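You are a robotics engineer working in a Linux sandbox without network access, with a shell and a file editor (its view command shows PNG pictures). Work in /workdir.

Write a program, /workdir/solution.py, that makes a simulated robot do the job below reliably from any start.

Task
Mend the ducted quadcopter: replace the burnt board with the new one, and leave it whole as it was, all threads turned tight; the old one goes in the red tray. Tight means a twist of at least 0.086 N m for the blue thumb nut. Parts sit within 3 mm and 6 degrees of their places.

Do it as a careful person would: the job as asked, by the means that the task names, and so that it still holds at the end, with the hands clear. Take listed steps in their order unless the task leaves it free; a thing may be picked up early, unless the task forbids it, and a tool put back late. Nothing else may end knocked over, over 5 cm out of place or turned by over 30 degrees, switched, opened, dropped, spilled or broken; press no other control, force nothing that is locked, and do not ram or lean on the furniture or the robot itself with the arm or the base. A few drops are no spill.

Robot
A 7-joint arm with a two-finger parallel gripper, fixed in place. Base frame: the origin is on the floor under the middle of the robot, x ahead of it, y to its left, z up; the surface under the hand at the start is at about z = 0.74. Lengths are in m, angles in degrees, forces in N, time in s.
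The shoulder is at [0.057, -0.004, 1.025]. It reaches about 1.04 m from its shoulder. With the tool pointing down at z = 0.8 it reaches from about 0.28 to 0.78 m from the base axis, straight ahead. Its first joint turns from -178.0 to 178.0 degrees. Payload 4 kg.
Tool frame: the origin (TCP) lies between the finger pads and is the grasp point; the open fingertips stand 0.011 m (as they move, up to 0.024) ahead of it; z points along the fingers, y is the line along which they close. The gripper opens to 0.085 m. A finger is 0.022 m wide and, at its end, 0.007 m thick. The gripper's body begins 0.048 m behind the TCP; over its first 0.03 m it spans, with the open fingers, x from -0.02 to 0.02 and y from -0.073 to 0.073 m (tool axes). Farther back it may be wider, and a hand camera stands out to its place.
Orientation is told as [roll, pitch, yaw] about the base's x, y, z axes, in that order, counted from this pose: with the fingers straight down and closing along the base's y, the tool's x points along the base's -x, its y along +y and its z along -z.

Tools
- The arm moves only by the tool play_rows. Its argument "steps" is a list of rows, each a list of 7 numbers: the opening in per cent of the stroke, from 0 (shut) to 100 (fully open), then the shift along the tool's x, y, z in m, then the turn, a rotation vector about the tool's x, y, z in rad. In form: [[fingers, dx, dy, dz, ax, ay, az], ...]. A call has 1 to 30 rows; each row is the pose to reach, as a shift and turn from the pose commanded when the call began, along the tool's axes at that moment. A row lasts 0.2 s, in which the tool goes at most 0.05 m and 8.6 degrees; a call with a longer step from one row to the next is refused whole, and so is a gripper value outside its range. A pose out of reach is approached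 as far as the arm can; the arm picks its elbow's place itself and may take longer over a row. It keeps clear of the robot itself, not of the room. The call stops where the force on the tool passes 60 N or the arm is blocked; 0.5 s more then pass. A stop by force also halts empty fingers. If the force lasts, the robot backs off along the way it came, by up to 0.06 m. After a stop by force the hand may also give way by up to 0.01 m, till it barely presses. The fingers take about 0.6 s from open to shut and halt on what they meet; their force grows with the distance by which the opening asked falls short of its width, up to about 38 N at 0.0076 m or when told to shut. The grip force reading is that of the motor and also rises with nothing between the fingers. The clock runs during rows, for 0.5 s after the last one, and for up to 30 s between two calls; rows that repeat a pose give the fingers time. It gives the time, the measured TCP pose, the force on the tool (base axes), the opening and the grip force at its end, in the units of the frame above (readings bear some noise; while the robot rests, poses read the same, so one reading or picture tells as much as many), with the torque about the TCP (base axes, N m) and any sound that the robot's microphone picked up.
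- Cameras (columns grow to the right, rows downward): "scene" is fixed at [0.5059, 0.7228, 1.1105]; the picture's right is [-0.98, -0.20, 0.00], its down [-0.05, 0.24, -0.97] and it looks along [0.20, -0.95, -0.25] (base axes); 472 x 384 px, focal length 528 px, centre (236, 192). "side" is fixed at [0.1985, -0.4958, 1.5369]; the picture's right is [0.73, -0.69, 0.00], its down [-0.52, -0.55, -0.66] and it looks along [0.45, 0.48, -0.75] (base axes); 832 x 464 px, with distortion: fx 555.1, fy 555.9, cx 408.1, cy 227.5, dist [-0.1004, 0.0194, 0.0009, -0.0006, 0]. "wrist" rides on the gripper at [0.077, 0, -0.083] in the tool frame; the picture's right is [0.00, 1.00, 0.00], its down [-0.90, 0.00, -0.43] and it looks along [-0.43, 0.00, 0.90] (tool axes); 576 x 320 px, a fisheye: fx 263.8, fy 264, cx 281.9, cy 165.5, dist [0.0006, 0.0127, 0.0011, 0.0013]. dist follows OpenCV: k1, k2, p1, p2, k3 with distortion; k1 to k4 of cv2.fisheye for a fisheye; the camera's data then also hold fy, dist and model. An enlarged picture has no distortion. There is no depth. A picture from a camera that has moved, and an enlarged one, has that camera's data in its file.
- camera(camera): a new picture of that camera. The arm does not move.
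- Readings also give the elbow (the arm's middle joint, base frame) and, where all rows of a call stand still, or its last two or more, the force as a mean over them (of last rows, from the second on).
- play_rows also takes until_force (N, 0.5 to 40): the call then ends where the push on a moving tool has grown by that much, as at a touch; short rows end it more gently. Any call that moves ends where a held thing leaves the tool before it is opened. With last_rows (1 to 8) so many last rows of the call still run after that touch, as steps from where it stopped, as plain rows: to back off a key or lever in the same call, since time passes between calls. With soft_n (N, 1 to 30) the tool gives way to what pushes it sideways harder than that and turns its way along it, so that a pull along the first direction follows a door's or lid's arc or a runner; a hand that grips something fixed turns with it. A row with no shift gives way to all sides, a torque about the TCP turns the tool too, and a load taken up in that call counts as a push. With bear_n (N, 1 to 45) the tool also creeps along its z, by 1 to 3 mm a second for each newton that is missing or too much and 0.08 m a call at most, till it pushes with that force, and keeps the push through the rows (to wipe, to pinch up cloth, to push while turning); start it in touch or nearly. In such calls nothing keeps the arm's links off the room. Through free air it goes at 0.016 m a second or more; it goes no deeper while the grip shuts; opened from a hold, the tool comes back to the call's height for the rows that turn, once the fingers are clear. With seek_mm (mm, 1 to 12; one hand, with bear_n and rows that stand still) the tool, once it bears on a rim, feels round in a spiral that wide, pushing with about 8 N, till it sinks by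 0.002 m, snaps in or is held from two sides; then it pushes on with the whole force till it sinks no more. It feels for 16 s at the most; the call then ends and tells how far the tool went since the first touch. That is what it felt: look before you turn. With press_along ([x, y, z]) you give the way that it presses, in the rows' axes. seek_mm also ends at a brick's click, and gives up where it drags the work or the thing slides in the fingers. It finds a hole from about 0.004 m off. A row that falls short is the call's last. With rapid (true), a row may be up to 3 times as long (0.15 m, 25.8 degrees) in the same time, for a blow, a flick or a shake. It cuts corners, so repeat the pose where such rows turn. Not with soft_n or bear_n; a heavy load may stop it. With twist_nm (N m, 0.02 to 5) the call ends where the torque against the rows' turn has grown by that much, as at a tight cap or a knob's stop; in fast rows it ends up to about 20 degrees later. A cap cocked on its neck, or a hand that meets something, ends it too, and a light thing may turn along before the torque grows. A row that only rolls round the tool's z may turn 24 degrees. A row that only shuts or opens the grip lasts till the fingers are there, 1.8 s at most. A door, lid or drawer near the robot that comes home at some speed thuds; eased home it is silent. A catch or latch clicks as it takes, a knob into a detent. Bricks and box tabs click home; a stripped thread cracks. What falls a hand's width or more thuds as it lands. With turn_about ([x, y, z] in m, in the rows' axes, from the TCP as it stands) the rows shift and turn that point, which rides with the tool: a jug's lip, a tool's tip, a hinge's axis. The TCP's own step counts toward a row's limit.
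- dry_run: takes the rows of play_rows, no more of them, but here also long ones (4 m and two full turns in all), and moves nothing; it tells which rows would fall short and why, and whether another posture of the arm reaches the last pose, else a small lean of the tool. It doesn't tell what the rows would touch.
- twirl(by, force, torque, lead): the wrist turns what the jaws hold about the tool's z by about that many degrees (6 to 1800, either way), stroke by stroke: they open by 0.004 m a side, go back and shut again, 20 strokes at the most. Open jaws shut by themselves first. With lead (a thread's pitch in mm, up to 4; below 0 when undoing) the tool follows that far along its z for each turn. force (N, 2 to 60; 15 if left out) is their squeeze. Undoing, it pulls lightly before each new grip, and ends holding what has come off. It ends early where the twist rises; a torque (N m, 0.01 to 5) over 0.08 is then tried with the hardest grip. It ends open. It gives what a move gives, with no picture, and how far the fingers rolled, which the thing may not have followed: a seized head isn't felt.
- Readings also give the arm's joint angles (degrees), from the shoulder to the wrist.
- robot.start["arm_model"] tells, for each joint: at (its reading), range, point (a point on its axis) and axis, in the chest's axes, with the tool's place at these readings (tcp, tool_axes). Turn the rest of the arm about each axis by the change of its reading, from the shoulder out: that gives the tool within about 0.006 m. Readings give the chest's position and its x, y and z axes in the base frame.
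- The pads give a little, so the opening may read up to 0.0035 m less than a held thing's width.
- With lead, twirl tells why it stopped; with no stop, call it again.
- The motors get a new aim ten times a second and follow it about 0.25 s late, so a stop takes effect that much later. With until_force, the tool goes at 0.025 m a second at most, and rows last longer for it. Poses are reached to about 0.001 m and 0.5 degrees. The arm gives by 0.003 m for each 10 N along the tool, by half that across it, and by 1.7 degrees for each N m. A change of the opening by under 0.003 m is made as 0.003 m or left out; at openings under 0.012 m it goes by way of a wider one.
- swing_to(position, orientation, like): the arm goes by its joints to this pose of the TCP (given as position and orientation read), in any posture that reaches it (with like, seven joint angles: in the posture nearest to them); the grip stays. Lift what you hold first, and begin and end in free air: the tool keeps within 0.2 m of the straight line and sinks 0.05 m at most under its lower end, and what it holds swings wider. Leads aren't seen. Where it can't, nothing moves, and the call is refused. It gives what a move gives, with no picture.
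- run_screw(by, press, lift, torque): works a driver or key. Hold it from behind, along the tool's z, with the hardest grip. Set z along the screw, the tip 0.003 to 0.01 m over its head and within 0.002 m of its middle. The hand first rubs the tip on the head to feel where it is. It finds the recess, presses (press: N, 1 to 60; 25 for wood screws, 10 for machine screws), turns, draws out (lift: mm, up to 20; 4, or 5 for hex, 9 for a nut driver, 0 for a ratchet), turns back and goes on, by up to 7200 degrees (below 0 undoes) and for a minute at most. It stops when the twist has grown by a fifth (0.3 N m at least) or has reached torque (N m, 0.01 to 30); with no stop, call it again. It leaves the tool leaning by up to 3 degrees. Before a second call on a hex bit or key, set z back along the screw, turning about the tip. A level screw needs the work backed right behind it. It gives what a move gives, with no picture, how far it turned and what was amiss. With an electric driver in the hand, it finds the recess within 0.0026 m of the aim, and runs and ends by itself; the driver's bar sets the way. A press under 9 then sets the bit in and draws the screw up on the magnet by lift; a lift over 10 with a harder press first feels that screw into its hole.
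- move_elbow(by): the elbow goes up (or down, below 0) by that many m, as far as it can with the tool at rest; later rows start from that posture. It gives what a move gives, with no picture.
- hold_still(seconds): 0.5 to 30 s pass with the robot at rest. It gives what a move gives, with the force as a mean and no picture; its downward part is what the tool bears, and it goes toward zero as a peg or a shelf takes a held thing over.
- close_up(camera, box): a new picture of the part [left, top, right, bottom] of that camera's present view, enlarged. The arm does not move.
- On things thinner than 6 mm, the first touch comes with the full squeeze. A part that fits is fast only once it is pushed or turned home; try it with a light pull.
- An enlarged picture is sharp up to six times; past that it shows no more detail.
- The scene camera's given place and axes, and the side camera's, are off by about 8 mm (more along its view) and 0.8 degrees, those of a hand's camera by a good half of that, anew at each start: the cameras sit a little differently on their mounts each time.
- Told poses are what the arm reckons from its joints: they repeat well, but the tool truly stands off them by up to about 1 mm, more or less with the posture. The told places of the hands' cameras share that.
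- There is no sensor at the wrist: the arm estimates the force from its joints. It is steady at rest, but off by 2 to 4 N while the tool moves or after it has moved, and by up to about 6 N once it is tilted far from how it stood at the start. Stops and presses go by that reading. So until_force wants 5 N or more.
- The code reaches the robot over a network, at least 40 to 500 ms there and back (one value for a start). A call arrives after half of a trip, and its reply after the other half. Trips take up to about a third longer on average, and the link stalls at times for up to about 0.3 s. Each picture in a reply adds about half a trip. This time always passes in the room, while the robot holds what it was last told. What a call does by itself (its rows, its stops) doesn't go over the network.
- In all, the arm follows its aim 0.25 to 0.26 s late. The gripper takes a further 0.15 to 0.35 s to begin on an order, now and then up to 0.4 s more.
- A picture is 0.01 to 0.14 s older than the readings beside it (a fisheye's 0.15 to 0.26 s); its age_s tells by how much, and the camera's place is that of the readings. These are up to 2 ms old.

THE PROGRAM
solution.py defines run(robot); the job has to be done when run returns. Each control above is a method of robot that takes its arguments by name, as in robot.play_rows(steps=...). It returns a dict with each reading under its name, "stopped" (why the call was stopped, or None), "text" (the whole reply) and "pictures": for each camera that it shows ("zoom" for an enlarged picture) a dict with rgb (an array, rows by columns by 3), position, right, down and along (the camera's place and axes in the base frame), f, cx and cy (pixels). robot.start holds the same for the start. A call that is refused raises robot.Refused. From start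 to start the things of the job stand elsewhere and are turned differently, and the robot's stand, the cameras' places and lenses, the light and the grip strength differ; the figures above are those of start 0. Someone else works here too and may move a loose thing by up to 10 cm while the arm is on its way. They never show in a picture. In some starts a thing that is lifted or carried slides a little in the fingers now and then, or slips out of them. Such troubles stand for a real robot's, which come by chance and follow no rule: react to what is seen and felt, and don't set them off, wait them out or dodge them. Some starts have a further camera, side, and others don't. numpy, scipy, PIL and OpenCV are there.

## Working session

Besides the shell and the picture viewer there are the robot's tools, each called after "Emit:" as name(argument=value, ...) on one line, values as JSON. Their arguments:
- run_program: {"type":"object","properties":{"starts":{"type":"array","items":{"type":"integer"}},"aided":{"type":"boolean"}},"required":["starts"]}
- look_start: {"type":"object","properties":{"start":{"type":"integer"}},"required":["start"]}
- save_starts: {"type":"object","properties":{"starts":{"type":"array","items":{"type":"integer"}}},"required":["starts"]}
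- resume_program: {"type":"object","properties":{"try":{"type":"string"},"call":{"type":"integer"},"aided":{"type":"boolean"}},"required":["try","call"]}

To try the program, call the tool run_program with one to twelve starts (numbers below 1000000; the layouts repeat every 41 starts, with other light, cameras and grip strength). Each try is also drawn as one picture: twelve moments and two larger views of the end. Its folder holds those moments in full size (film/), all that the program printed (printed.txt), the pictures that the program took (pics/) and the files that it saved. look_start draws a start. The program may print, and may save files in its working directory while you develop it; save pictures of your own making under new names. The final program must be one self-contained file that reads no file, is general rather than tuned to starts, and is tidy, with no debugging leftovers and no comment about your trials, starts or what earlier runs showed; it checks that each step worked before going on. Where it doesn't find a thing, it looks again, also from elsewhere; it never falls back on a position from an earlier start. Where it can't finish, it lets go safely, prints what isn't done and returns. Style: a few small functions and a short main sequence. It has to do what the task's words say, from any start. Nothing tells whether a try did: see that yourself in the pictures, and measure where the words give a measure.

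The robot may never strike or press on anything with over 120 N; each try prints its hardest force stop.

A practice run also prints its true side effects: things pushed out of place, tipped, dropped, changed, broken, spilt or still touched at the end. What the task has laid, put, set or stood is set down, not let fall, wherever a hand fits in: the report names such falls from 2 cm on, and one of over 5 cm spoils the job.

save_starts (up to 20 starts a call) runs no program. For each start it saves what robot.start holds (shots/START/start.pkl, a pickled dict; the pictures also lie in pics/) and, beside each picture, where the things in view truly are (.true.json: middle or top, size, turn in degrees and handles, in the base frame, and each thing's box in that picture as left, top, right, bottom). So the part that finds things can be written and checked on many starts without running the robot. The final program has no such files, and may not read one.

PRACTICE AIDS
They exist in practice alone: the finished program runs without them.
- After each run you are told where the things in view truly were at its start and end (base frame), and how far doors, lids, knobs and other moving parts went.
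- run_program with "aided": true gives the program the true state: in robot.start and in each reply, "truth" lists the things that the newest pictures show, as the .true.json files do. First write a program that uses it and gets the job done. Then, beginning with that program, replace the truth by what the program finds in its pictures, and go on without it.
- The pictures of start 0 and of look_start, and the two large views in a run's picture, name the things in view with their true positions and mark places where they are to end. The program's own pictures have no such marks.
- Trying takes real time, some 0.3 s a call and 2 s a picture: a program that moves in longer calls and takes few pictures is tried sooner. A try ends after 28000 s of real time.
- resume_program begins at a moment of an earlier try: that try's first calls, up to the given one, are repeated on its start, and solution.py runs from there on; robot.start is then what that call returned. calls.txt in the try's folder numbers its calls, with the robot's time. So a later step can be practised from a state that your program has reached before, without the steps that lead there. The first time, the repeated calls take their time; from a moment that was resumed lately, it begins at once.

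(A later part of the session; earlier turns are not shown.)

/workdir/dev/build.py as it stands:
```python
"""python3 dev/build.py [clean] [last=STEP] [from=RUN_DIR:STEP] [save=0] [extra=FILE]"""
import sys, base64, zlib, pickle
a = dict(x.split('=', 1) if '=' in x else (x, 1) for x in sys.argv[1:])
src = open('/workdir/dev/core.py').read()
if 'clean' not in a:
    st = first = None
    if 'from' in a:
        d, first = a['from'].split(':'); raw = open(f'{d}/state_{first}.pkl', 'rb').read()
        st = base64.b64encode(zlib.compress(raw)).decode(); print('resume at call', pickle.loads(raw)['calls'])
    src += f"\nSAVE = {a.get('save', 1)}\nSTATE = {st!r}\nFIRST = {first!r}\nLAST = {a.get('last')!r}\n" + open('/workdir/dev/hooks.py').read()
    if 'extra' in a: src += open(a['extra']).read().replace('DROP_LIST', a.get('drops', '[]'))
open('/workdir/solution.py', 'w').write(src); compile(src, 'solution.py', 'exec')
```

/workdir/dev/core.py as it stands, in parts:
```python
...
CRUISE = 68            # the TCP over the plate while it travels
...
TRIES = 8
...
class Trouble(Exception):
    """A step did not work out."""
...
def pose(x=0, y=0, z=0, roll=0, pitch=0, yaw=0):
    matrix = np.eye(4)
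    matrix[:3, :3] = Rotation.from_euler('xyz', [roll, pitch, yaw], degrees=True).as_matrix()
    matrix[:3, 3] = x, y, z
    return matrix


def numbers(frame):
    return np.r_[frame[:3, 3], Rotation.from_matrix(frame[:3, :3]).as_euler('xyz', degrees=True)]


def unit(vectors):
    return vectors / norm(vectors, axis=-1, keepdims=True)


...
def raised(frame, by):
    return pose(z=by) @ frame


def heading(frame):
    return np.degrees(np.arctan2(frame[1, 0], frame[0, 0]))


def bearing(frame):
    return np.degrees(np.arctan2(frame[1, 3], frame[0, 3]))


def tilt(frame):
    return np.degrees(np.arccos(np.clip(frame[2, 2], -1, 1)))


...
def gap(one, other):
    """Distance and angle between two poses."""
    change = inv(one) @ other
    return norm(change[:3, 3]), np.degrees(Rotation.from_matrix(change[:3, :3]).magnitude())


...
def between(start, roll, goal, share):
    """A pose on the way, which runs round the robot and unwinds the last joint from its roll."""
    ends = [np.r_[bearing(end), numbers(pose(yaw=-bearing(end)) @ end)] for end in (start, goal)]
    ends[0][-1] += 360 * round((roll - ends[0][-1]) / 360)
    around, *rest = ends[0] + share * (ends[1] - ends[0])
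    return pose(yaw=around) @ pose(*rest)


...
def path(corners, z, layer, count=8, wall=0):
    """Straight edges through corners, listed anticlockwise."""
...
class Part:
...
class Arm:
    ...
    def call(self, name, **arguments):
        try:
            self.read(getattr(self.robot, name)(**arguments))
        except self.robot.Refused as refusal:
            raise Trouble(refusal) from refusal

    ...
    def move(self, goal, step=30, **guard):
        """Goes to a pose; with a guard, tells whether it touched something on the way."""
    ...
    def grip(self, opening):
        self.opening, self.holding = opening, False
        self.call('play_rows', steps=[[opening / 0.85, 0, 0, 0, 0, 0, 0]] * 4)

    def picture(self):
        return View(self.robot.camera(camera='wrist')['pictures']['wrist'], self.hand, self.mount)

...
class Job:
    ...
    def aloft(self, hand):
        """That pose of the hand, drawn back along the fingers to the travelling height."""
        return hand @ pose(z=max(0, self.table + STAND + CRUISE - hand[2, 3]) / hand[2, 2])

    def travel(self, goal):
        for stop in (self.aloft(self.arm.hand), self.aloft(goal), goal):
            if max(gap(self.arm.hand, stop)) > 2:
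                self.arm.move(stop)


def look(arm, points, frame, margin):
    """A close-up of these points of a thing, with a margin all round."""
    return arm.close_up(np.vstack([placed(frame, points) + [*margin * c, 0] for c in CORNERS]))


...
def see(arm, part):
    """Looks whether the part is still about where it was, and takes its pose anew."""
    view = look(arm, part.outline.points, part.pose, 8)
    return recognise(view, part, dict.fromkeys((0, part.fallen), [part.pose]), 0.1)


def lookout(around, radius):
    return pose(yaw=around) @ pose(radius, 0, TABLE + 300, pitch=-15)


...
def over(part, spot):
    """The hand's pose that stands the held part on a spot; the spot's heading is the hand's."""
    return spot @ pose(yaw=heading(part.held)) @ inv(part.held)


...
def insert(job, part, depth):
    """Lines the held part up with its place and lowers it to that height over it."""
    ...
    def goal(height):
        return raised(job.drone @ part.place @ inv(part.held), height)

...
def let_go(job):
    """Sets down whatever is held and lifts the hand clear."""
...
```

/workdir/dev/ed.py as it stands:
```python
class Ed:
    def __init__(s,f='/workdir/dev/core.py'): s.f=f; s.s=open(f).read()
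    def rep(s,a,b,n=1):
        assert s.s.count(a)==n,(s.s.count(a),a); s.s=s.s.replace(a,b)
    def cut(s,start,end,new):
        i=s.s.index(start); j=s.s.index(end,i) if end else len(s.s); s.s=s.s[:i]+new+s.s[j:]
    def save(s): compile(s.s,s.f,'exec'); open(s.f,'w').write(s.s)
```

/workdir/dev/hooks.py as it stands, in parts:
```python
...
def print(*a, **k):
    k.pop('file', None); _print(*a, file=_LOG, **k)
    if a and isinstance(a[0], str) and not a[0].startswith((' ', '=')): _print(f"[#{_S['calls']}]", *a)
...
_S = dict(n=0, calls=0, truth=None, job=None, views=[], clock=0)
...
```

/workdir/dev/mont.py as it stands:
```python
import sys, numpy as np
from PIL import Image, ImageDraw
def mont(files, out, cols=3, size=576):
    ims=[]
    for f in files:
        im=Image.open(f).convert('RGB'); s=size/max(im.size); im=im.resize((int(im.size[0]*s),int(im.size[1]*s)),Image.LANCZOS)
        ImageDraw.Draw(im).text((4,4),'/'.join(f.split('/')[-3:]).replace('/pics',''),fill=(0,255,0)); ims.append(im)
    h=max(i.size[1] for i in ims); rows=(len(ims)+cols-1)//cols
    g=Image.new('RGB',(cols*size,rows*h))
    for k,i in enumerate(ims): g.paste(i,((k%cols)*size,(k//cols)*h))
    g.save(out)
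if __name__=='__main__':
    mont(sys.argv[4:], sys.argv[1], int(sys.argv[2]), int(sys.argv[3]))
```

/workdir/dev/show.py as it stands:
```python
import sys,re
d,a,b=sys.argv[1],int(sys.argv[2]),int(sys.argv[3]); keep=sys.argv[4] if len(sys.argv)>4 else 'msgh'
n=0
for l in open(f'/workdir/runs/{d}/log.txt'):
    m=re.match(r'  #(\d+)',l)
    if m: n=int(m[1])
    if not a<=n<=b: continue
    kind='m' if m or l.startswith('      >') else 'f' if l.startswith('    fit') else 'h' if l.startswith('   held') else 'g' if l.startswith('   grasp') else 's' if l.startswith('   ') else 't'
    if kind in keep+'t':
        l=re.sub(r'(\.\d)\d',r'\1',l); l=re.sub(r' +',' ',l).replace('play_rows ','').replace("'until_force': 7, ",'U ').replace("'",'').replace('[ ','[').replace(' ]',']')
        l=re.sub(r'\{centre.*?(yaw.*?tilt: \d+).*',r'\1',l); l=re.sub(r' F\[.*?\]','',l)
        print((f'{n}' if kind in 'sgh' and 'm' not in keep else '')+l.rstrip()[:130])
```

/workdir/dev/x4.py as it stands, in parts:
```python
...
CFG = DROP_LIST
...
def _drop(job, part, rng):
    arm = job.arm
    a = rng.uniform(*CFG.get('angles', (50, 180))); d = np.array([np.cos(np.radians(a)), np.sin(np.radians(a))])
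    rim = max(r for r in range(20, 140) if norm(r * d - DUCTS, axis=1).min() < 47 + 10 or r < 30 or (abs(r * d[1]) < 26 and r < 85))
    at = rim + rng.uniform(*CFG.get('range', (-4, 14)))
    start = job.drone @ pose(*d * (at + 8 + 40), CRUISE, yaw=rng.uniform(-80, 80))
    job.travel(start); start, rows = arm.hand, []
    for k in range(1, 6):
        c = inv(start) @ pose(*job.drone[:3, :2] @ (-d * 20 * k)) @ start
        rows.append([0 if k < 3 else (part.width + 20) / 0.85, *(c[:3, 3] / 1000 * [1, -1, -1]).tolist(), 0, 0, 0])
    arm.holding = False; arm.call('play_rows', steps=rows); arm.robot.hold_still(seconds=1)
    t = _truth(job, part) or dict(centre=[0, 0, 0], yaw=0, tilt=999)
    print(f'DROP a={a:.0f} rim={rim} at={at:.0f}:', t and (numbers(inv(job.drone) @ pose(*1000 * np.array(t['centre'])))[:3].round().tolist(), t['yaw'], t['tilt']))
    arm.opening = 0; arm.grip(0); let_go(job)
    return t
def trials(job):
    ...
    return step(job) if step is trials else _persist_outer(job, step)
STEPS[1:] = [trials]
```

Emit:
run_program(starts=[0,1,2,5,8,11,12,13,20,28], aided=true)

```text
start 0: the program ran to its end; ended at 662 s after 350 calls; force stops 0; side effects: none; picture: runs/027_start0/film.png
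truly, at the start (base frame, m): new board middle [0.686, 0.071, 0.744], turned 150.0 degrees; orange canopy middle [0.663, -0.065, 0.802], turned -90.0 degrees; blue thumb nut middle [0.722, -0.065, 0.797], turned -90.0 degrees; red tray top [0.62, -0.315, 0.743], turned -90.0 degrees; antistatic pad middle [0.61, 0.155, 0.744], turned -90.0 degrees
truly, at the end (base frame, m): new board middle [0.481, -0.067, 0.744], turned -97.0 degrees; orange canopy middle [0.663, -0.065, 0.802], turned -90.0 degrees; blue thumb nut middle [0.722, -0.065, 0.797], turned -90.0 degrees; red tray top [0.62, -0.315, 0.743], turned -90.0 degrees; antistatic pad middle [0.61, 0.156, 0.744], turned -89.0 degrees; red tray middle [0.62, -0.315, 0.752], turned -90.0 degrees
[#43] DROP a=157 rim=122 at=125: ([-193.0, 13.0, -43.0], 140.0, 180)
[#142] DROP a=132 rim=135 at=147: ([-660.0, 64.0, -787.0], 0, 999)
[#245] DROP a=84 rim=90 at=89: ([-19.0, 158.0, -38.0], 38.0, 171)
[#350] The quadcopter is mended.

start 1: the program ran to its end; ended at 797 s after 409 calls; force stops 0; side effects: none; picture: runs/027_start1/film.png
truly, at the start (base frame, m): new board middle [0.668, 0.173, 0.744], turned 16.0 degrees; orange canopy middle [0.663, 0.035, 0.802], turned -90.0 degrees; blue thumb nut middle [0.722, 0.035, 0.797], turned -90.0 degrees; red tray top [0.62, -0.215, 0.743], turned -90.0 degrees; red tray middle [0.62, -0.215, 0.752], turned -90.0 degrees; antistatic pad middle [0.61, 0.255, 0.744], turned -90.0 degrees
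truly, at the end (base frame, m): new board middle [0.481, 0.033, 0.744], turned -87.0 degrees; orange canopy middle [0.663, 0.035, 0.802], turned -90.0 degrees; blue thumb nut middle [0.722, 0.035, 0.797], turned -90.0 degrees; red tray top [0.62, -0.215, 0.743], turned -90.0 degrees; antistatic pad middle [0.609, 0.255, 0.744], turned -90.0 degrees; red tray middle [0.62, -0.215, 0.752], turned -90.0 degrees
[#44] DROP a=139 rim=135 at=134: ([-151.0, 4.0, -42.0], -143.0, 0)
[#63] drop: the arm fell short of its goal
[#87] DROP a=63 rim=127 at=124: ([63.0, 190.0, -42.0], -14.0, 180)
[#191] DROP a=71 rim=115 at=125: ([-17.0, 252.0, -34.0], -119.0, 180)
[#307] DROP a=161 rim=116 at=123: ([-659.0, -34.0, -786.0], 0, 999)
[#409] The quadcopter is mended.

start 2: the program ran to its end; ended at 1197 s after 833 calls; force stops 0; side effects: none; picture: runs/027_start2/film.png
truly, at the start (base frame, m): new board middle [0.604, 0.169, 0.744], turned 60.0 degrees; orange canopy middle [0.663, 0.035, 0.802], turned -90.0 degrees; blue thumb nut middle [0.722, 0.035, 0.797], turned -90.0 degrees; red tray top [0.62, -0.215, 0.743], turned -90.0 degrees; red tray middle [0.62, -0.215, 0.752], turned -90.0 degrees
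truly, at the end (base frame, m): new board middle [0.575, 0.08, 0.787], turned -57.0 degrees; orange canopy middle [0.663, 0.035, 0.802], turned -90.0 degrees; blue thumb nut middle [0.722, 0.035, 0.797], turned -90.0 degrees; red tray top [0.62, -0.215, 0.743], turned -90.0 degrees; antistatic pad middle [0.61, 0.255, 0.744], turned -90.0 degrees; leaflet middle [0.938, 0.043, 0.873], turned -86.0 degrees; red tray middle [0.62, -0.215, 0.752], turned -90.0 degrees
[#46] DROP a=156 rim=122 at=127: ([-243.0, -2.0, -42.0], -124.0, 180)
[#69] drop: the part slipped out of the fingers
[#160] DROP a=84 rim=89 at=99: ([-34.0, 124.0, -42.0], 169.0, 180)
[#195] drop: the part slipped out of the fingers
[#284] drop: the part slipped out of the fingers
[#305] DROP a=155 rim=124 at=120: ([-85.0, 44.0, 1.0], -57.0, 29)
[#390] <lambda>: the new board cannot be gripped
[#452] <lambda>: the new board cannot be gripped
[#515] <lambda>: the new board cannot be gripped
[#578] <lambda>: the new board cannot be gripped
[#641] <lambda>: the new board cannot be gripped
[#704] <lambda>: the new board cannot be gripped
[#767] <lambda>: the new board cannot be gripped
[#830] <lambda>: the new board cannot be gripped
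[#833] Not done: trials

start 5: the program ran to its end; ended at 569 s after 377 calls; force stops 0; side effects: none; picture: runs/027_start5/film.png
truly, at the start (base frame, m): new board middle [0.727, 0.192, 0.744], turned 152.0 degrees; orange canopy middle [0.663, -0.015, 0.802], turned -90.0 degrees; blue thumb nut middle [0.722, -0.015, 0.797], turned -90.0 degrees; red tray top [0.62, -0.265, 0.743], turned -90.0 degrees; red tray middle [0.62, -0.265, 0.752], turned -90.0 degrees
truly, at the end (base frame, m): new board middle [0.48, -0.015, 0.744], turned -91.0 degrees; orange canopy middle [0.663, -0.015, 0.802], turned -90.0 degrees; blue thumb nut middle [0.722, -0.015, 0.797], turned -90.0 degrees; red tray top [0.62, -0.265, 0.743], turned -90.0 degrees; antistatic pad middle [0.61, 0.205, 0.744], turned -90.0 degrees; red tray middle [0.62, -0.265, 0.752], turned -90.0 degrees
truly, parts that move: quadcopter nose left motor turns from 0 (shut) to 360 (open) degrees: 0 at the start, 0 to 0 on the way, 0 at the end
[#43] DROP a=130 rim=135 at=143: ([-128.0, 348.0, -43.0], 20.0, 0)
[#75] DROP a=159 rim=119 at=125: ([-167.0, -72.0, -43.0], -69.0, 0)
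[#120] DROP a=152 rim=127 at=127: ([-250.0, 55.0, -27.0], -20.0, 90)
[#184] DROP a=53 rim=134 at=134: ([131.0, 157.0, -43.0], 180.0, 0)
[#209] DROP a=163 rim=112 at=116: ([-661.0, 9.0, -787.0], 0, 999)
[#327] DROP a=159 rim=118 at=120: ([-84.0, 45.0, -2.0], -153.0, 28)
[#377] The quadcopter is mended.

start 8: the program ran to its end; ended at 792 s after 428 calls; force stops 0; side effects: none; picture: runs/027_start8/film.png
truly, at the start (base frame, m): new board middle [0.675, 0.066, 0.744], turned 148.0 degrees; orange canopy middle [0.713, -0.065, 0.802], turned -90.0 degrees; blue thumb nut middle [0.772, -0.065, 0.797], turned -90.0 degrees; red tray top [0.67, -0.315, 0.743], turned -90.0 degrees; red tray middle [0.67, -0.315, 0.752], turned -90.0 degrees
truly, at the end (base frame, m): new board middle [0.531, -0.063, 0.744], turned -142.0 degrees; orange canopy middle [0.713, -0.065, 0.802], turned -90.0 degrees; blue thumb nut middle [0.772, -0.065, 0.797], turned -90.0 degrees; red tray top [0.67, -0.315, 0.743], turned -90.0 degrees; antistatic pad middle [0.66, 0.157, 0.744], turned -89.0 degrees; red tray middle [0.67, -0.315, 0.752], turned -90.0 degrees
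[#44] DROP a=132 rim=136 at=144: ([-162.0, 271.0, -43.0], 10.0, 0)
[#68] DROP a=96 rim=90 at=95: ([-5.0, 99.0, -43.0], -80.0, 180)
[#170] DROP a=118 rim=127 at=123: ([-711.0, 60.0, -787.0], 0, 999)
[#261] DROP a=154 rim=126 at=129: ([-199.0, 153.0, -43.0], -103.0, 0)
[#286] DROP a=90 rim=67 at=77: ([-3.0, 60.0, 1.0], -33.0, 0)
[#312] DROP a=132 rim=135 at=140: ([-711.0, 60.0, -787.0], 0, 999)
[#428] The quadcopter is mended.

start 11: the program ran to its end; ended at 886 s after 626 calls; force stops 0; side effects: none; picture: runs/027_start11/film.png
truly, at the start (base frame, m): new board middle [0.771, 0.08, 0.744], turned 130.0 degrees; orange canopy middle [0.663, -0.065, 0.802], turned -90.0 degrees; blue thumb nut middle [0.722, -0.065, 0.797], turned -90.0 degrees; red tray top [0.62, -0.315, 0.743], turned -90.0 degrees; red tray middle [0.62, -0.315, 0.752], turned -90.0 degrees
truly, at the end (base frame, m): new board middle [0.665, -0.01, 0.768], turned -90.0 degrees; orange canopy middle [0.663, -0.065, 0.802], turned -90.0 degrees; blue thumb nut middle [0.722, -0.065, 0.797], turned -90.0 degrees; red tray top [0.62, -0.315, 0.743], turned -90.0 degrees
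[#44] DROP a=98 rim=93 at=89: ([5.0, 55.0, -19.0], -90.0, 90)
[#124] recover: the new board is nowhere to be seen
[#194] recover: the new board is nowhere to be seen
[#267] recover: the new board is nowhere to be seen
[#335] recover: the new board is nowhere to be seen
[#405] recover: the new board is nowhere to be seen
[#479] recover: the new board is nowhere to be seen
[#550] recover: the new board is nowhere to be seen
[#623] recover: the new board is nowhere to be seen
[#626] Not done: trials

start 12: the program ran to its end; ended at 920 s after 432 calls; force stops 0; side effects: none; picture: runs/027_start12/film.png
truly, at the start (base frame, m): new board middle [0.566, -0.092, 0.744], turned 78.0 degrees; orange canopy middle [0.713, -0.065, 0.802], turned -90.0 degrees; blue thumb nut middle [0.772, -0.065, 0.797], turned -90.0 degrees; red tray top [0.67, -0.315, 0.743], turned -90.0 degrees
truly, at the end (base frame, m): new board middle [0.53, -0.065, 0.744], turned -142.0 degrees; orange canopy middle [0.713, -0.065, 0.802], turned -90.0 degrees; blue thumb nut middle [0.772, -0.065, 0.797], turned -90.0 degrees; red tray top [0.67, -0.315, 0.743], turned -90.0 degrees; antistatic pad middle [0.658, 0.157, 0.744], turned -90.0 degrees; red tray middle [0.67, -0.315, 0.752], turned -90.0 degrees
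[#65] DROP a=101 rim=102 at=100: ([-4.0, 197.0, -37.0], -175.0, 15)
[#97] DROP a=129 rim=135 at=139: ([-710.0, 66.0, -787.0], 0, 999)
[#188] drop: the arm fell short of its goal
[#212] DROP a=177 rim=84 at=93: ([-140.0, -34.0, -43.0], -61.0, 180)
[#318] DROP a=122 rim=131 at=141: ([-88.0, 142.0, -43.0], -109.0, 180)
[#432] The quadcopter is mended.

start 13: the program ran to its end; ended at 599 s after 349 calls; force stops 0; side effects: none; picture: runs/027_start13/film.png
truly, at the start (base frame, m): new board middle [0.459, 0.029, 0.744], turned 175.0 degrees; orange canopy middle [0.663, -0.065, 0.802], turned -90.0 degrees; blue thumb nut middle [0.722, -0.065, 0.797], turned -90.0 degrees; red tray top [0.62, -0.315, 0.743], turned -90.0 degrees; red tray middle [0.62, -0.315, 0.752], turned -90.0 degrees; antistatic pad middle [0.61, 0.155, 0.744], turned -90.0 degrees
truly, at the end (base frame, m): new board middle [0.479, -0.064, 0.744], turned -142.0 degrees; orange canopy middle [0.663, -0.065, 0.802], turned -90.0 degrees; blue thumb nut middle [0.722, -0.065, 0.797], turned -90.0 degrees; red tray top [0.62, -0.315, 0.743], turned -90.0 degrees; antistatic pad middle [0.61, 0.155, 0.744], turned -90.0 degrees; red tray middle [0.62, -0.315, 0.752], turned -90.0 degrees
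[#43] DROP a=108 rim=114 at=119: ([44.0, 164.0, -43.0], 6.0, 180)
[#64] drop: the part slipped out of the fingers
[#85] DROP a=167 rim=105 at=109: ([-194.0, 21.0, -43.0], 3.0, 180)
[#195] drop: the part slipped out of the fingers
[#216] DROP a=178 rim=84 at=85: ([-83.0, 3.0, 5.0], -13.0, 9)
[#242] DROP a=113 rim=122 at=136: ([-661.0, 64.0, -787.0], 0, 999)
[#349] The quadcopter is mended.

start 20: the program ran to its end; ended at 682 s after 354 calls; force stops 0; side effects: none; picture: runs/027_start20/film.png
truly, at the start (base frame, m): new board middle [0.358, -0.573, 0.744], turned 134.0 degrees; orange canopy middle [0.235, -0.613, 0.802], turned 180.0 degrees; blue thumb nut middle [0.235, -0.672, 0.797], turned 180.0 degrees; red tray top [-0.015, -0.57, 0.743], turned 180.0 degrees; red tray middle [-0.015, -0.57, 0.752], turned 180.0 degrees
truly, at the end (base frame, m): new board middle [0.234, -0.428, 0.744], turned -151.0 degrees; orange canopy middle [0.235, -0.613, 0.802], turned 180.0 degrees; blue thumb nut middle [0.235, -0.672, 0.797], turned 180.0 degrees; red tray top [-0.015, -0.57, 0.743], turned 180.0 degrees; red tray middle [-0.015, -0.57, 0.752], turned 180.0 degrees; antistatic pad middle [0.455, -0.56, 0.744], turned 180.0 degrees
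[#44] DROP a=131 rim=135 at=143: ([-609.0, -237.0, -787.0], 0, 999)
[#143] DROP a=127 rim=134 at=131: ([-140.0, 193.0, -43.0], -131.0, 180)
[#252] DROP a=77 rim=106 at=114: ([-39.0, 142.0, -43.0], 14.0, 180)
[#354] The quadcopter is mended.

start 28: the program ran to its end; ended at 746 s after 483 calls; force stops 0; side effects: none; picture: runs/027_start28/film.png
truly, at the start (base frame, m): new board middle [0.646, 0.094, 0.744], turned 154.0 degrees; orange canopy middle [0.663, -0.015, 0.802], turned -90.0 degrees; blue thumb nut middle [0.722, -0.015, 0.797], turned -90.0 degrees; red tray top [0.62, -0.265, 0.743], turned -90.0 degrees; antistatic pad middle [0.61, 0.205, 0.744], turned -90.0 degrees
truly, at the end (base frame, m): new board middle [0.479, -0.015, 0.744], turned -92.0 degrees; orange canopy middle [0.663, -0.015, 0.802], turned -90.0 degrees; blue thumb nut middle [0.722, -0.015, 0.797], turned -90.0 degrees; red tray top [0.62, -0.265, 0.743], turned -90.0 degrees; antistatic pad middle [0.61, 0.213, 0.744], turned -90.0 degrees; red tray middle [0.62, -0.265, 0.752], turned -90.0 degrees; leaflet middle [0.88, -0.086, 0.873], turned -85.0 degrees
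[#60] DROP a=159 rim=118 at=117: ([-194.0, -51.0, -43.0], -56.0, 0)
[#106] DROP a=115 rim=124 at=126: ([-39.0, 218.0, -35.0], 59.0, 180)
[#205] DROP a=119 rim=128 at=140: ([-661.0, 17.0, -787.0], 0, 999)
[#317] DROP a=89 rim=72 at=71: ([-4.0, 121.0, -43.0], -177.0, 0)
[#341] DROP a=163 rim=112 at=124: ([-155.0, -96.0, -43.0], -10.0, 0)
[#366] DROP a=119 rim=128 at=138: ([-54.0, 184.0, -36.0], 78.0, 165)
[#483] The quadcopter is mended.
```

```bash
cd /workdir; grep -h -B2 "out of reach" runs/027_start1/log.txt runs/027_start12/log.txt | cut -c1-200 | grep -v fit; python3 dev/show.py 027_start2 306 350 | cut -c1-110 | sed 's/ j\[.*//'; python3 - <<'E'
import re,glob
for d in sorted(glob.glob('/workdir/runs/027_*')):
    print(d[-8:], sum('swing_to' in l for l in open(d+'/log.txt')), end='; ')
E
```

```text
  #62 t110 play_rows {'n': 2, 'g': 0} -> [-151.26    3.01   68.51    0.2     0.    -52.52] F[-0.4, 0.4, -1.9] w40.0 g30 j[13, 32, 13, 102, -9, 46, -48]
  #63 t114 play_rows {'n': 11, 'g': 0} -> [101.39 138.83  66.11  -0.1    0.    11.08] F[-1.9, -0.6, 0.1] w40.0 g31 j[14, 78, 2, 2, -2, 100, -3]
      > out of reach, approached as far as the arm can: row 11 (row 11: joint 4 at its end (1 is at the shoulder); short by 0.019 m and 4.0 degrees)
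--
  #187 t392 play_rows {'n': 2, 'g': 0} -> [-245.01    0.14   68.61    0.3     0.    -98.07] F[0.6, -1.9, -2.6] w40.0 g37 j[-23, 30, -19, 109, 13, 43, -101]
  #188 t397 play_rows {'n': 14, 'g': 0} -> [ 70.42 118.48  67.41   0.3   -0.2  -17.17] F[-0.5, -2.1, -0.7] w40.0 g37 j[3, 78, -31, 5, 30, 98, -23]
      > out of reach, approached as far as the arm can: row 13 (row 13: joint 4 at its end (1 is at the shoulder); short by 0.019 m and 4.0 degrees)
 #306 t505 {n: 4, g: 0} -> [-61.7 28.1 67.4 0.2 0. 46.6] w0.0 g24
 #307 t507 {n: 4, g: 8} -> [-61.7 28.1 67.4 0.2 0. 46.6] w8.1 g0
 #308 t508 {n: 1, g: 8} -> [-61.7 28.1 67.4 0.2 0. 46.6] w8.1 g0
 #309 t509 {n: 3, g: 8} -> [-61.5 28.1 128.9 0.1 0. 46.6] w8.1 g0
 #310 t511 {n: 7, g: 8} -> [-201.9 12.2 254.0 0. -14.9 6.7] w8.1 g0
 #311 t514 swing_to {} -> [-202.0 11.9 254.7 -0.2 -15.1 6.8] w8.1 g0
 #312 t515 {n: 1, g: 8} -> [-202.3 11.9 254.2 -0.2 -15. 6.7] w8.1 g0
 #313 t516 {n: 4, g: 16} -> [-202.3 11.9 254.2 -0.2 -15. 6.7] w15.9 g0
 #314 t517 {n: 1, g: 16} -> [-202.3 11.9 254.2 -0.2 -15. 6.7] w15.9 g0
 new board NOT seen rest0 yaw: -57.0, tilt: 29
 new board NOT seen rest0 yaw: -57.0, tilt: 29
 new board NOT seen rest0 yaw: -57.0, tilt: 29
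 new board NOT seen rest0 yaw: -57.0, tilt: 29
 new board NOT seen rest0 yaw: -57.0, tilt: 29
 new board NOT seen rest0 yaw: -57.0, tilt: 29
 new board NOT seen rest0 yaw: -57.0, tilt: 29
 new board NOT seen rest0 yaw: -57.0, tilt: 29
 new board NOT seen rest0 yaw: -57.0, tilt: 29
 new board NOT seen rest0 yaw: -57.0, tilt: 29
 #326 t529 {n: 5, g: 16} -> [-60.4 -3.8 253.1 0.2 -14.9 3.3] w15.9 g0
 new board NOT seen rest0 yaw: -57.0, tilt: 29
 new board NOT seen rest0 yaw: -57.0, tilt: 29
 new board seen rest0 [584.6 78.2 808.4 8.9 -7.5 -146.3] yaw: -57.0, tilt: 29
 grasp new board [0. 0. 23.5 0. 0. 90.] clear 17.7 reach 166.2 twist -63
 #331 t535 {n: 9, g: 16} -> [-74.4 51.5 68.6 -7.5 -9. -54.6] w15.9 g0
 #332 t536 {n: 4, g: 48} -> [-74.7 51.4 68.2 -7.5 -9. -54.7] w48.1 g0
 new board NOT seen rest0 yaw: -57.0, tilt: 29
 new board NOT seen rest0 yaw: -57.0, tilt: 29
 new board NOT seen rest0 yaw: -57.0, tilt: 29
 new board NOT seen rest0 yaw: -57.0, tilt: 29
 new board seen rest0 [573.1 80.0 780.7 8.0 27.0 36.6] yaw: -57.0, tilt: 29
 grasp new board [-10.5 0. 24.9 0. -9. 0.] clear -8.7 reach 81.0 twist 28
 #339 t544 {n: 14, g: 48} -> [-67.1 46.2 68.2 7.8 18.1 35.8] w48.1 g0
 #340 t546 {n: 4, g: 48} -> [-67.2 46.1 68.3 7.9 18.1 35.9] w48.1 g0
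 new board seen rest0 [572. 80.0 781.5 8.4 27.9 37.] yaw: -57.0, tilt: 29
 #342 t547 {U n: 5, g: 48} -> [-73.5 45.0 49.8 7.7 19.2 36.4] w48.1 g0
 new board seen rest0 [572.1 79.9 781.7 8.3 28.0 36.9] yaw: -57.0, tilt: 29
 #344 t549 {U n: 4, g: 48} -> [-80.4 43.2 33.0 7.7 19.2 35.9] w48.1 g0
 #345 t551 {U n: 6, g: 48} -> [-82.4 42.8 27.6 7.7 19.2 35.9] w48.1 g0
 > stopped in row 6: the force on the tool changed by as much as was asked; the commanded pose now lies on the
 grasp new board [-7. 0. 23.5 0. 0. 0.] clear -8.4 reach 28.5 twist 29
 #346 t552 {n: 2, g: 48} -> [-68.0 46.9 67.9 7.7 19.2 36.0] w48.1 g0
 #347 t554 {n: 2, g: 48} -> [-56.4 53.7 66.8 8.4 27.8 37.7] w48.1 g0
 #348 t555 {n: 4, g: 48} -> [-56.3 53.7 67.2 8.4 27.8 37.7] w48.1 g0
 new board seen rest0 [571.9 79.9 781.4 8.2 28. 37.] yaw: -57.0, tilt: 29
 #350 t557 {U n: 6, g: 48} -> [-69.1 48.5 45.5 8.4 27.8 37.6] w48.1 g0
 new board seen rest0 [572.4 80.2 781.5 8.3 27.9 36.9] yaw: -57.0, tilt: 29
7_start0 6; 7_start1 5; _start11 1; _start12 3; _start13 5; 7_start2 5; _start20 2; _start28 4; 7_start5 4; 7_start8 4; 
```

```bash
cd /workdir; awk '/#330 /,/#391 /' runs/027_start2/log.txt | grep -B1 "      >\|grasp" | grep -v "^--\|fit\|seen" | sed 's/ j\[.*//; s/play_rows//' | tr -s ' ' | cut -c1-130; python3 dev/mont.py /tmp/a.png 3 400 runs/027_start2/o341.jpg runs/027_start2/o343.jpg runs/027_start2/o351.jpg
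```

```text
(no output)
```

View /tmp/a.png

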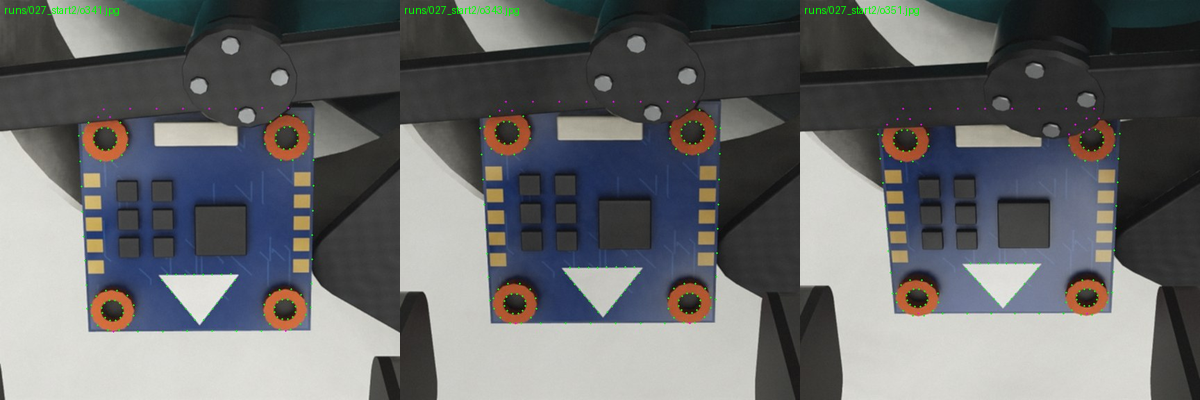

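```bash
cd /workdir; cat > /tmp/e.py <<'E'
import sys; sys.path.insert(0,'/workdir/dev')
from ed import Ed
e=Ed('/workdir/dev/x4.py')
e.rep("    job.travel(start); start, rows","""    if 'path' in CFG:
        A, B = np.array(CFG['path'], float); at = rng.uniform(); P = A + at * (B - A); d = unit(B - A) * rng.choice([-1, 1]); a, rim, at = d[0], P.round(), at * 100
        start = job.drone @ pose(*P + 48 * d, CRUISE, yaw=-heading(part.held) * (part is job.canopy))
    job.travel(start); start, rows""")
e.rep("STEPS[1:] = [trials]","STEPS[CFG.get('after', 1):] = [trials]\nTRIES = CFG.get('tries', 8)")
e.rep("    arm.opening = 0; arm.grip(0); let_go(job)\n","""    if t['tilt'] > 15:
        for H in (lookout(bearing(job.drone), 600), lookout(bearing(job.drone), 480)) * CFG.get('look', 0):
            _h = arm.hand; job.travel(H); arm.picture(); look(arm, np.zeros(3), pose(*1000 * np.array(t['centre'][:2]), job.table) if t['tilt'] < 999 else _h, part.radius + 35); job.travel(_h)
    arm.opening = 0; arm.grip(0); let_go(job)
""")
e.save()
E
python3 /tmp/e.py; python3 dev/build.py extra=dev/x4.py "drops=dict(part='canopy',path=[(-30,-17),(-160,-90)],n=8,odd=9,after=3,tries=3,look=1)" && echo ok
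```

```text
ok
```

Emit:
run_program(starts=[0,1,2,5,8,11], aided=true)

```text
start 0: the program ran to its end; ended at 765 s after 400 calls; force stops 0; side effects: none; picture: runs/028_start0/film.png
truly, at the start (base frame, m): new board middle [0.686, 0.071, 0.744], turned 150.0 degrees; orange canopy middle [0.663, -0.065, 0.802], turned -90.0 degrees; blue thumb nut middle [0.722, -0.065, 0.797], turned -90.0 degrees; red tray top [0.62, -0.315, 0.743], turned -90.0 degrees; antistatic pad middle [0.61, 0.155, 0.744], turned -90.0 degrees
truly, at the end (base frame, m): new board middle [0.686, 0.071, 0.744], turned 150.0 degrees; orange canopy middle [0.535, -0.172, 0.765], turned 141.0 degrees; blue thumb nut middle [0.477, -0.062, 0.747], turned -119.0 degrees; burnt board middle [0.66, -0.065, 0.791], turned -90.0 degrees; red tray top [0.62, -0.315, 0.743], turned -90.0 degrees
[#79] DROP a=1 rim=[-135.  -76.] at=81: ([-132.0, -99.0, -31.0], -127.0, 0)
[#120] DROP a=-1 rim=[-61. -35.] at=24: ([-50.0, -36.0, 16.0], -86.0, 0)
[#145] DROP a=-1 rim=[-60. -34.] at=23: ([-118.0, -51.0, -0.0], -96.0, 29)
[#189] DROP a=-1 rim=[-56. -32.] at=20: ([-111.0, 1.0, 2.0], -95.0, 31)
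[#230] DROP a=-1 rim=[-33. -18.] at=2: ([-32.0, -28.0, 22.0], -99.0, 11)
[#256] DROP a=1 rim=[-73. -41.] at=33: ([-125.0, -108.0, -21.0], 141.0, 90)
[#310] recover: the canopy is nowhere to be seen
[#353] recover: the canopy is nowhere to be seen
[#397] recover: the canopy is nowhere to be seen
[#400] Not done: trials

start 1: the program ran to its end; ended at 1060 s after 568 calls; force stops 0; side effects: none; picture: runs/028_start1/film.png
truly, at the start (base frame, m): new board middle [0.668, 0.173, 0.744], turned 16.0 degrees; orange canopy middle [0.663, 0.035, 0.802], turned -90.0 degrees; blue thumb nut middle [0.722, 0.035, 0.797], turned -90.0 degrees; red tray top [0.62, -0.215, 0.743], turned -90.0 degrees; red tray middle [0.62, -0.215, 0.752], turned -90.0 degrees; antistatic pad middle [0.61, 0.255, 0.744], turned -90.0 degrees
truly, at the end (base frame, m): new board middle [0.668, 0.173, 0.744], turned 16.0 degrees; orange canopy middle [0.521, 0.055, 0.765], turned 107.0 degrees; blue thumb nut middle [0.489, 0.055, 0.748], turned -157.0 degrees; burnt board middle [0.66, 0.035, 0.791], turned -90.0 degrees; red tray top [0.62, -0.215, 0.743], turned -90.0 degrees
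[#80] DROP a=-1 rim=[-48. -27.] at=14: ([-28.0, -32.0, 21.0], -105.0, 9)
[#105] DROP a=1 rim=[-80. -45.] at=38: ([-163.0, -8.0, -31.0], -28.0, 0)
[#129] DROP a=-1 rim=[-122.  -69.] at=71: ([-138.0, 28.0, -20.0], 75.0, 157)
[#186] drop: the canopy cannot be gripped
[#218] drop: the canopy cannot be gripped
[#243] DROP a=1 rim=[-138.  -78.] at=83: ([-162.0, -99.0, -33.0], 59.0, 175)
[#276] DROP a=1 rim=[-45. -25.] at=11: ([-146.0, -35.0, -28.0], 110.0, 169)
[#324] drop: the canopy cannot be gripped
[#343] DROP a=-1 rim=[-140.  -79.] at=84: ([-132.0, -48.0, -25.0], 113.0, 164)
[#418] DROP a=-1 rim=[-51. -29.] at=16: ([-139.0, 20.0, -21.0], 107.0, 90)
[#475] recover: the canopy is nowhere to be seen
[#520] recover: the canopy is nowhere to be seen
[#565] recover: the canopy is nowhere to be seen
[#568] Not done: trials

start 2: the program ran to its end; ended at 565 s after 285 calls; force stops 0; side effects: none; picture: runs/028_start2/film.png
truly, at the start (base frame, m): new board middle [0.604, 0.169, 0.744], turned 60.0 degrees; orange canopy middle [0.663, 0.035, 0.802], turned -90.0 degrees; blue thumb nut middle [0.722, 0.035, 0.797], turned -90.0 degrees; red tray top [0.62, -0.215, 0.743], turned -90.0 degrees; red tray middle [0.62, -0.215, 0.752], turned -90.0 degrees
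truly, at the end (base frame, m): new board middle [0.604, 0.169, 0.744], turned 60.0 degrees; orange canopy middle [0.612, 0.0, 0.802], turned -90.0 degrees; blue thumb nut middle [0.498, 0.035, 0.747], turned -87.0 degrees; burnt board middle [0.66, 0.035, 0.791], turned -88.0 degrees; red tray top [0.62, -0.215, 0.743], turned -90.0 degrees; red tray middle [0.62, -0.215, 0.752], turned -90.0 degrees; antistatic pad middle [0.61, 0.255, 0.744], turned -90.0 degrees; leaflet middle [0.938, 0.043, 0.873], turned -86.0 degrees
[#81] DROP a=1 rim=[-132.  -74.] at=79: ([-146.0, -110.0, -31.0], -122.0, 0)
[#105] DROP a=-1 rim=[-87. -49.] at=44: ([-76.0, -46.0, 17.0], -99.0, 9)
[#130] DROP a=-1 rim=[-74. -42.] at=34: ([-48.0, -36.0, 16.0], -87.0, 0)
[#160] drop: the canopy cannot be gripped
[#185] drop: the canopy cannot be gripped
[#203] DROP a=1 rim=[-49. -28.] at=15: ([-48.0, -36.0, 16.0], -90.0, 0)
[#233] drop: the canopy cannot be gripped
[#258] drop: the canopy cannot be gripped
[#282] drop: the canopy cannot be gripped
[#285] Not done: trials

start 5: the program ran to its end; ended at 511 s after 236 calls; force stops 0; side effects: none; picture: runs/028_start5/film.png
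truly, at the start (base frame, m): new board middle [0.727, 0.192, 0.744], turned 152.0 degrees; orange canopy middle [0.663, -0.015, 0.802], turned -90.0 degrees; blue thumb nut middle [0.722, -0.015, 0.797], turned -90.0 degrees; red tray top [0.62, -0.265, 0.743], turned -90.0 degrees; red tray middle [0.62, -0.265, 0.752], turned -90.0 degrees
truly, at the end (base frame, m): new board middle [0.727, 0.192, 0.744], turned 152.0 degrees; orange canopy middle [0.53, -0.099, 0.762], turned 92.0 degrees; blue thumb nut middle [0.497, -0.019, 0.747], turned -85.0 degrees; burnt board middle [0.66, -0.015, 0.791], turned -90.0 degrees; red tray top [0.62, -0.265, 0.743], turned -90.0 degrees; red tray middle [0.62, -0.265, 0.752], turned -90.0 degrees; antistatic pad middle [0.61, 0.205, 0.744], turned -90.0 degrees
[#80] DROP a=-1 rim=[-128.  -72.] at=76: ([-181.0, 51.0, -34.0], -172.0, 171)
[#122] DROP a=1 rim=[-121.  -68.] at=70: ([-130.0, -82.0, -26.0], 90.0, 163)
[#160] drop: the canopy cannot be gripped
[#206] drop: the canopy cannot be gripped
[#233] drop: the canopy cannot be gripped
[#236] Not done: trials

start 8: the program ran to its end; ended at 686 s after 311 calls; force stops 0; side effects: none; picture: runs/028_start8/film.png
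truly, at the start (base frame, m): new board middle [0.675, 0.066, 0.744], turned 148.0 degrees; orange canopy middle [0.713, -0.065, 0.802], turned -90.0 degrees; blue thumb nut middle [0.772, -0.065, 0.797], turned -90.0 degrees; red tray top [0.67, -0.315, 0.743], turned -90.0 degrees; red tray middle [0.67, -0.315, 0.752], turned -90.0 degrees
truly, at the end (base frame, m): new board middle [0.675, 0.066, 0.744], turned 148.0 degrees; orange canopy middle [0.578, -0.14, 0.762], turned 88.0 degrees; blue thumb nut middle [0.555, -0.003, 0.747], turned -102.0 degrees; burnt board middle [0.71, -0.065, 0.791], turned -90.0 degrees; red tray top [0.67, -0.315, 0.743], turned -90.0 degrees
[#80] DROP a=1 rim=[-101.  -57.] at=54: ([-138.0, -40.0, -32.0], -21.0, 0)
[#121] DROP a=1 rim=[-85. -48.] at=42: ([-251.0, 32.0, -34.0], -176.0, 175)
[#168] drop: the canopy cannot be gripped
[#187] DROP a=1 rim=[-136.  -76.] at=81: ([-130.0, -87.0, -25.0], 92.0, 163)
[#227] drop: the canopy cannot be gripped
[#260] drop: the canopy cannot be gripped
[#308] drop: the canopy cannot be gripped
[#311] Not done: trials

start 11: the program ran to its end; ended at 787 s after 335 calls; force stops 0; side effects: none; picture: runs/028_start11/film.png
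truly, at the start (base frame, m): new board middle [0.771, 0.08, 0.744], turned 130.0 degrees; orange canopy middle [0.663, -0.065, 0.802], turned -90.0 degrees; blue thumb nut middle [0.722, -0.065, 0.797], turned -90.0 degrees; red tray top [0.62, -0.315, 0.743], turned -90.0 degrees; red tray middle [0.62, -0.315, 0.752], turned -90.0 degrees
truly, at the end (base frame, m): new board middle [0.771, 0.08, 0.744], turned 130.0 degrees; orange canopy middle [0.511, -0.152, 0.765], turned 115.0 degrees; blue thumb nut middle [0.378, 0.012, 0.748], turned 130.0 degrees; burnt board middle [0.66, -0.065, 0.791], turned -90.0 degrees; red tray top [0.62, -0.315, 0.743], turned -90.0 degrees; antistatic pad middle [0.61, 0.155, 0.744], turned -90.0 degrees
[#80] DROP a=1 rim=[-87. -49.] at=44: ([-212.0, 4.0, -33.0], -167.0, 175)
[#147] DROP a=1 rim=[-35. -20.] at=4: ([-149.0, -88.0, -21.0], 115.0, 90)
[#219] drop: the canopy cannot be gripped
[#284] drop: the canopy cannot be gripped
[#332] drop: the canopy cannot be gripped
[#335] Not done: trials
```

```bash
cd /workdir; cat > /tmp/e.py <<'E'
import sys; sys.path.insert(0,'/workdir/dev')
from ed import Ed
e=Ed()
e.rep("    tip: float = 90 ","""    headroom: float = 17         # how high over the plate it is carried
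    gates: tuple = ((-140, 0),)  # where it may pass the drone's edge
    berth: tuple = (-150, 0)     # about where it is laid aside
    tip: float = 90 """)
e.cut("        self.old = Part(","        self.parts =","""        self.old, self.new = (
            Part(name, board, 226, 1200, 29, width=40, burnt=name == 'burnt board',
                 gates=((-140, 0), (0, 140), (0, -140))) for name in ('burnt board', 'new board'))
        self.canopy = Part('canopy', canopy, 22, 4000, 72, width=50.6, leeway=10, gates=((-180, 0),))
        self.nut = Part('nut', nut, 215, 350, 10, width=17.5, place=pose(62, 0, 3), pins=9,
                        headroom=37, berth=(-130, -110), tip=72)
""")
e.rep("def set_down(",'''def carry(job, part, goal, sink=0):
    """Takes the held part to over a goal: low, and never across an open duct on its way to or
    from its place. Once off the drone, it may sink by that much."""
    start = job.arm.hand
    ends = sorted((inv(job.drone) @ hand @ part.held for hand in (start, goal)),
                  key=lambda end: norm(end[:2, 3]))
    stops = [(start, 0), (goal, 0), (goal, sink)]
    if norm(ends[0][:2, 3]) < 70 and norm(ends[1][:2, 3]) > 110:
        gate = min(part.gates, key=lambda gate: norm(gate - ends[1][:2, 3]))
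        gate = job.drone @ pose(*gate - ends[0][:2, 3]) @ ends[0] @ inv(part.held)
        stops[1:2] = (gate, 0), (gate, sink)
    for hand, lower in stops:
        frame = hand @ part.held
        underside = frame[2, 3] - part.radius * np.sin(np.radians(tilt(frame)))
        hand = raised(hand, job.drone[2, 3] + part.headroom - lower - underside)
        if max(gap(job.arm.hand, hand)) > 2:
            job.arm.move(hand)


def set_down(''')
e.rep("    nose = (job.drone @ pose(-150))[:3, 3]\n","    berth = (job.drone @ pose(*part.berth))[:3, 3]\n")
e.rep("np.hypot(x - nose[0], y - nose[1])","np.hypot(x - berth[0], y - berth[1])")
e.rep("        job.travel(job.aloft(over(part, spot)))\n","        carry(job, part, over(part, spot))\n")
e.cut('''    """Comes down once it is past''',"        if not see(job.arm, job.tray)","""    for _ in range(3):
        carry(job, part, over(part, job.tray.pose), sink=26)
""")
e.rep("    job.travel(job.aloft(goal(0)))\n","    carry(job, part, goal(0))\n")
e.save()
E
python3 /tmp/e.py; cat > dev/x5.py <<'E'

# ---- random drops during real carries: CFG = {part: (most drops, mm of carry for each)}
CFG = DROP_LIST; TRIES = 14
_move = Arm.move; _R = {}
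def _mv(s, goal, step=30, **guard):
    job = _S['job']; L = norm((goal - s.hand)[:2, 3])
    for name, (most, every) in CFG.items():
        part = getattr(job, name)
        if not (s.holding and part.held is not None and not guard and L > 30 and not part.fallen and _R.get(name, 0) < most): continue
        rng = _R.setdefault('rng', np.random.default_rng(int(abs(job.new.pose[1, 3]) * 1e4)))
        at = rng.exponential(every)
        if at > L: continue
        P = (inv(job.drone) @ between(s.hand, s.joints[-1], goal, at / L) @ part.held)[:3, 3]
        if norm(P[:2]) > 135 + part.radius and name != 'old' and rng.uniform() < 0.6: continue
        _R[name] = _R.get(name, 0) + 1; s.holding = False
        if at > 45: _move(s, between(s.hand, s.joints[-1], goal, (at - 40) / L))
        start, rows, left = s.hand, [], norm((goal - s.hand)[:2, 3]); lead = 2 if at > 45 else int(at / 20)
        for k in range(1, lead + 4):
            c = inv(start) @ pose(*(goal - start)[:3, 3] * min(1, 20 * k / left)) @ start
            rows.append([0 if k <= lead else (part.width + 16) / 0.85, *(c[:3, 3] / 1000 * [1, -1, -1]).tolist(), 0, 0, 0])
        s.call('play_rows', steps=rows); s.robot.hold_still(seconds=1); s.opening = part.width + 16
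        t = [t for c in ('side', 'scene', 'wrist') if c in s.robot.start['pictures'] or c == 'wrist' for t in s.robot.camera(camera=c).get('truth') or [] if t['name'].endswith(part.name)]
        print(f'DROP {name} at', P.round().astype(int).tolist(), '->', t and (numbers(inv(job.drone) @ pose(*1000 * np.array(t[0]['centre'])))[:3].round().astype(int).tolist(), t[0]['tilt']))
        raise Trouble('')
    return _move(s, goal, step, **guard)
Arm.move = _mv
_print0 = print
def print(*a, **k):
    if not (len(a) == 1 and str(a[0]).endswith(': ')): _print0(*a, **k)
E
python3 dev/build.py extra=dev/x5.py "drops=dict(canopy=(6,200),old=(2,150),new=(3,200))" last=fit_canopy && echo ok
```

```text
ok
```

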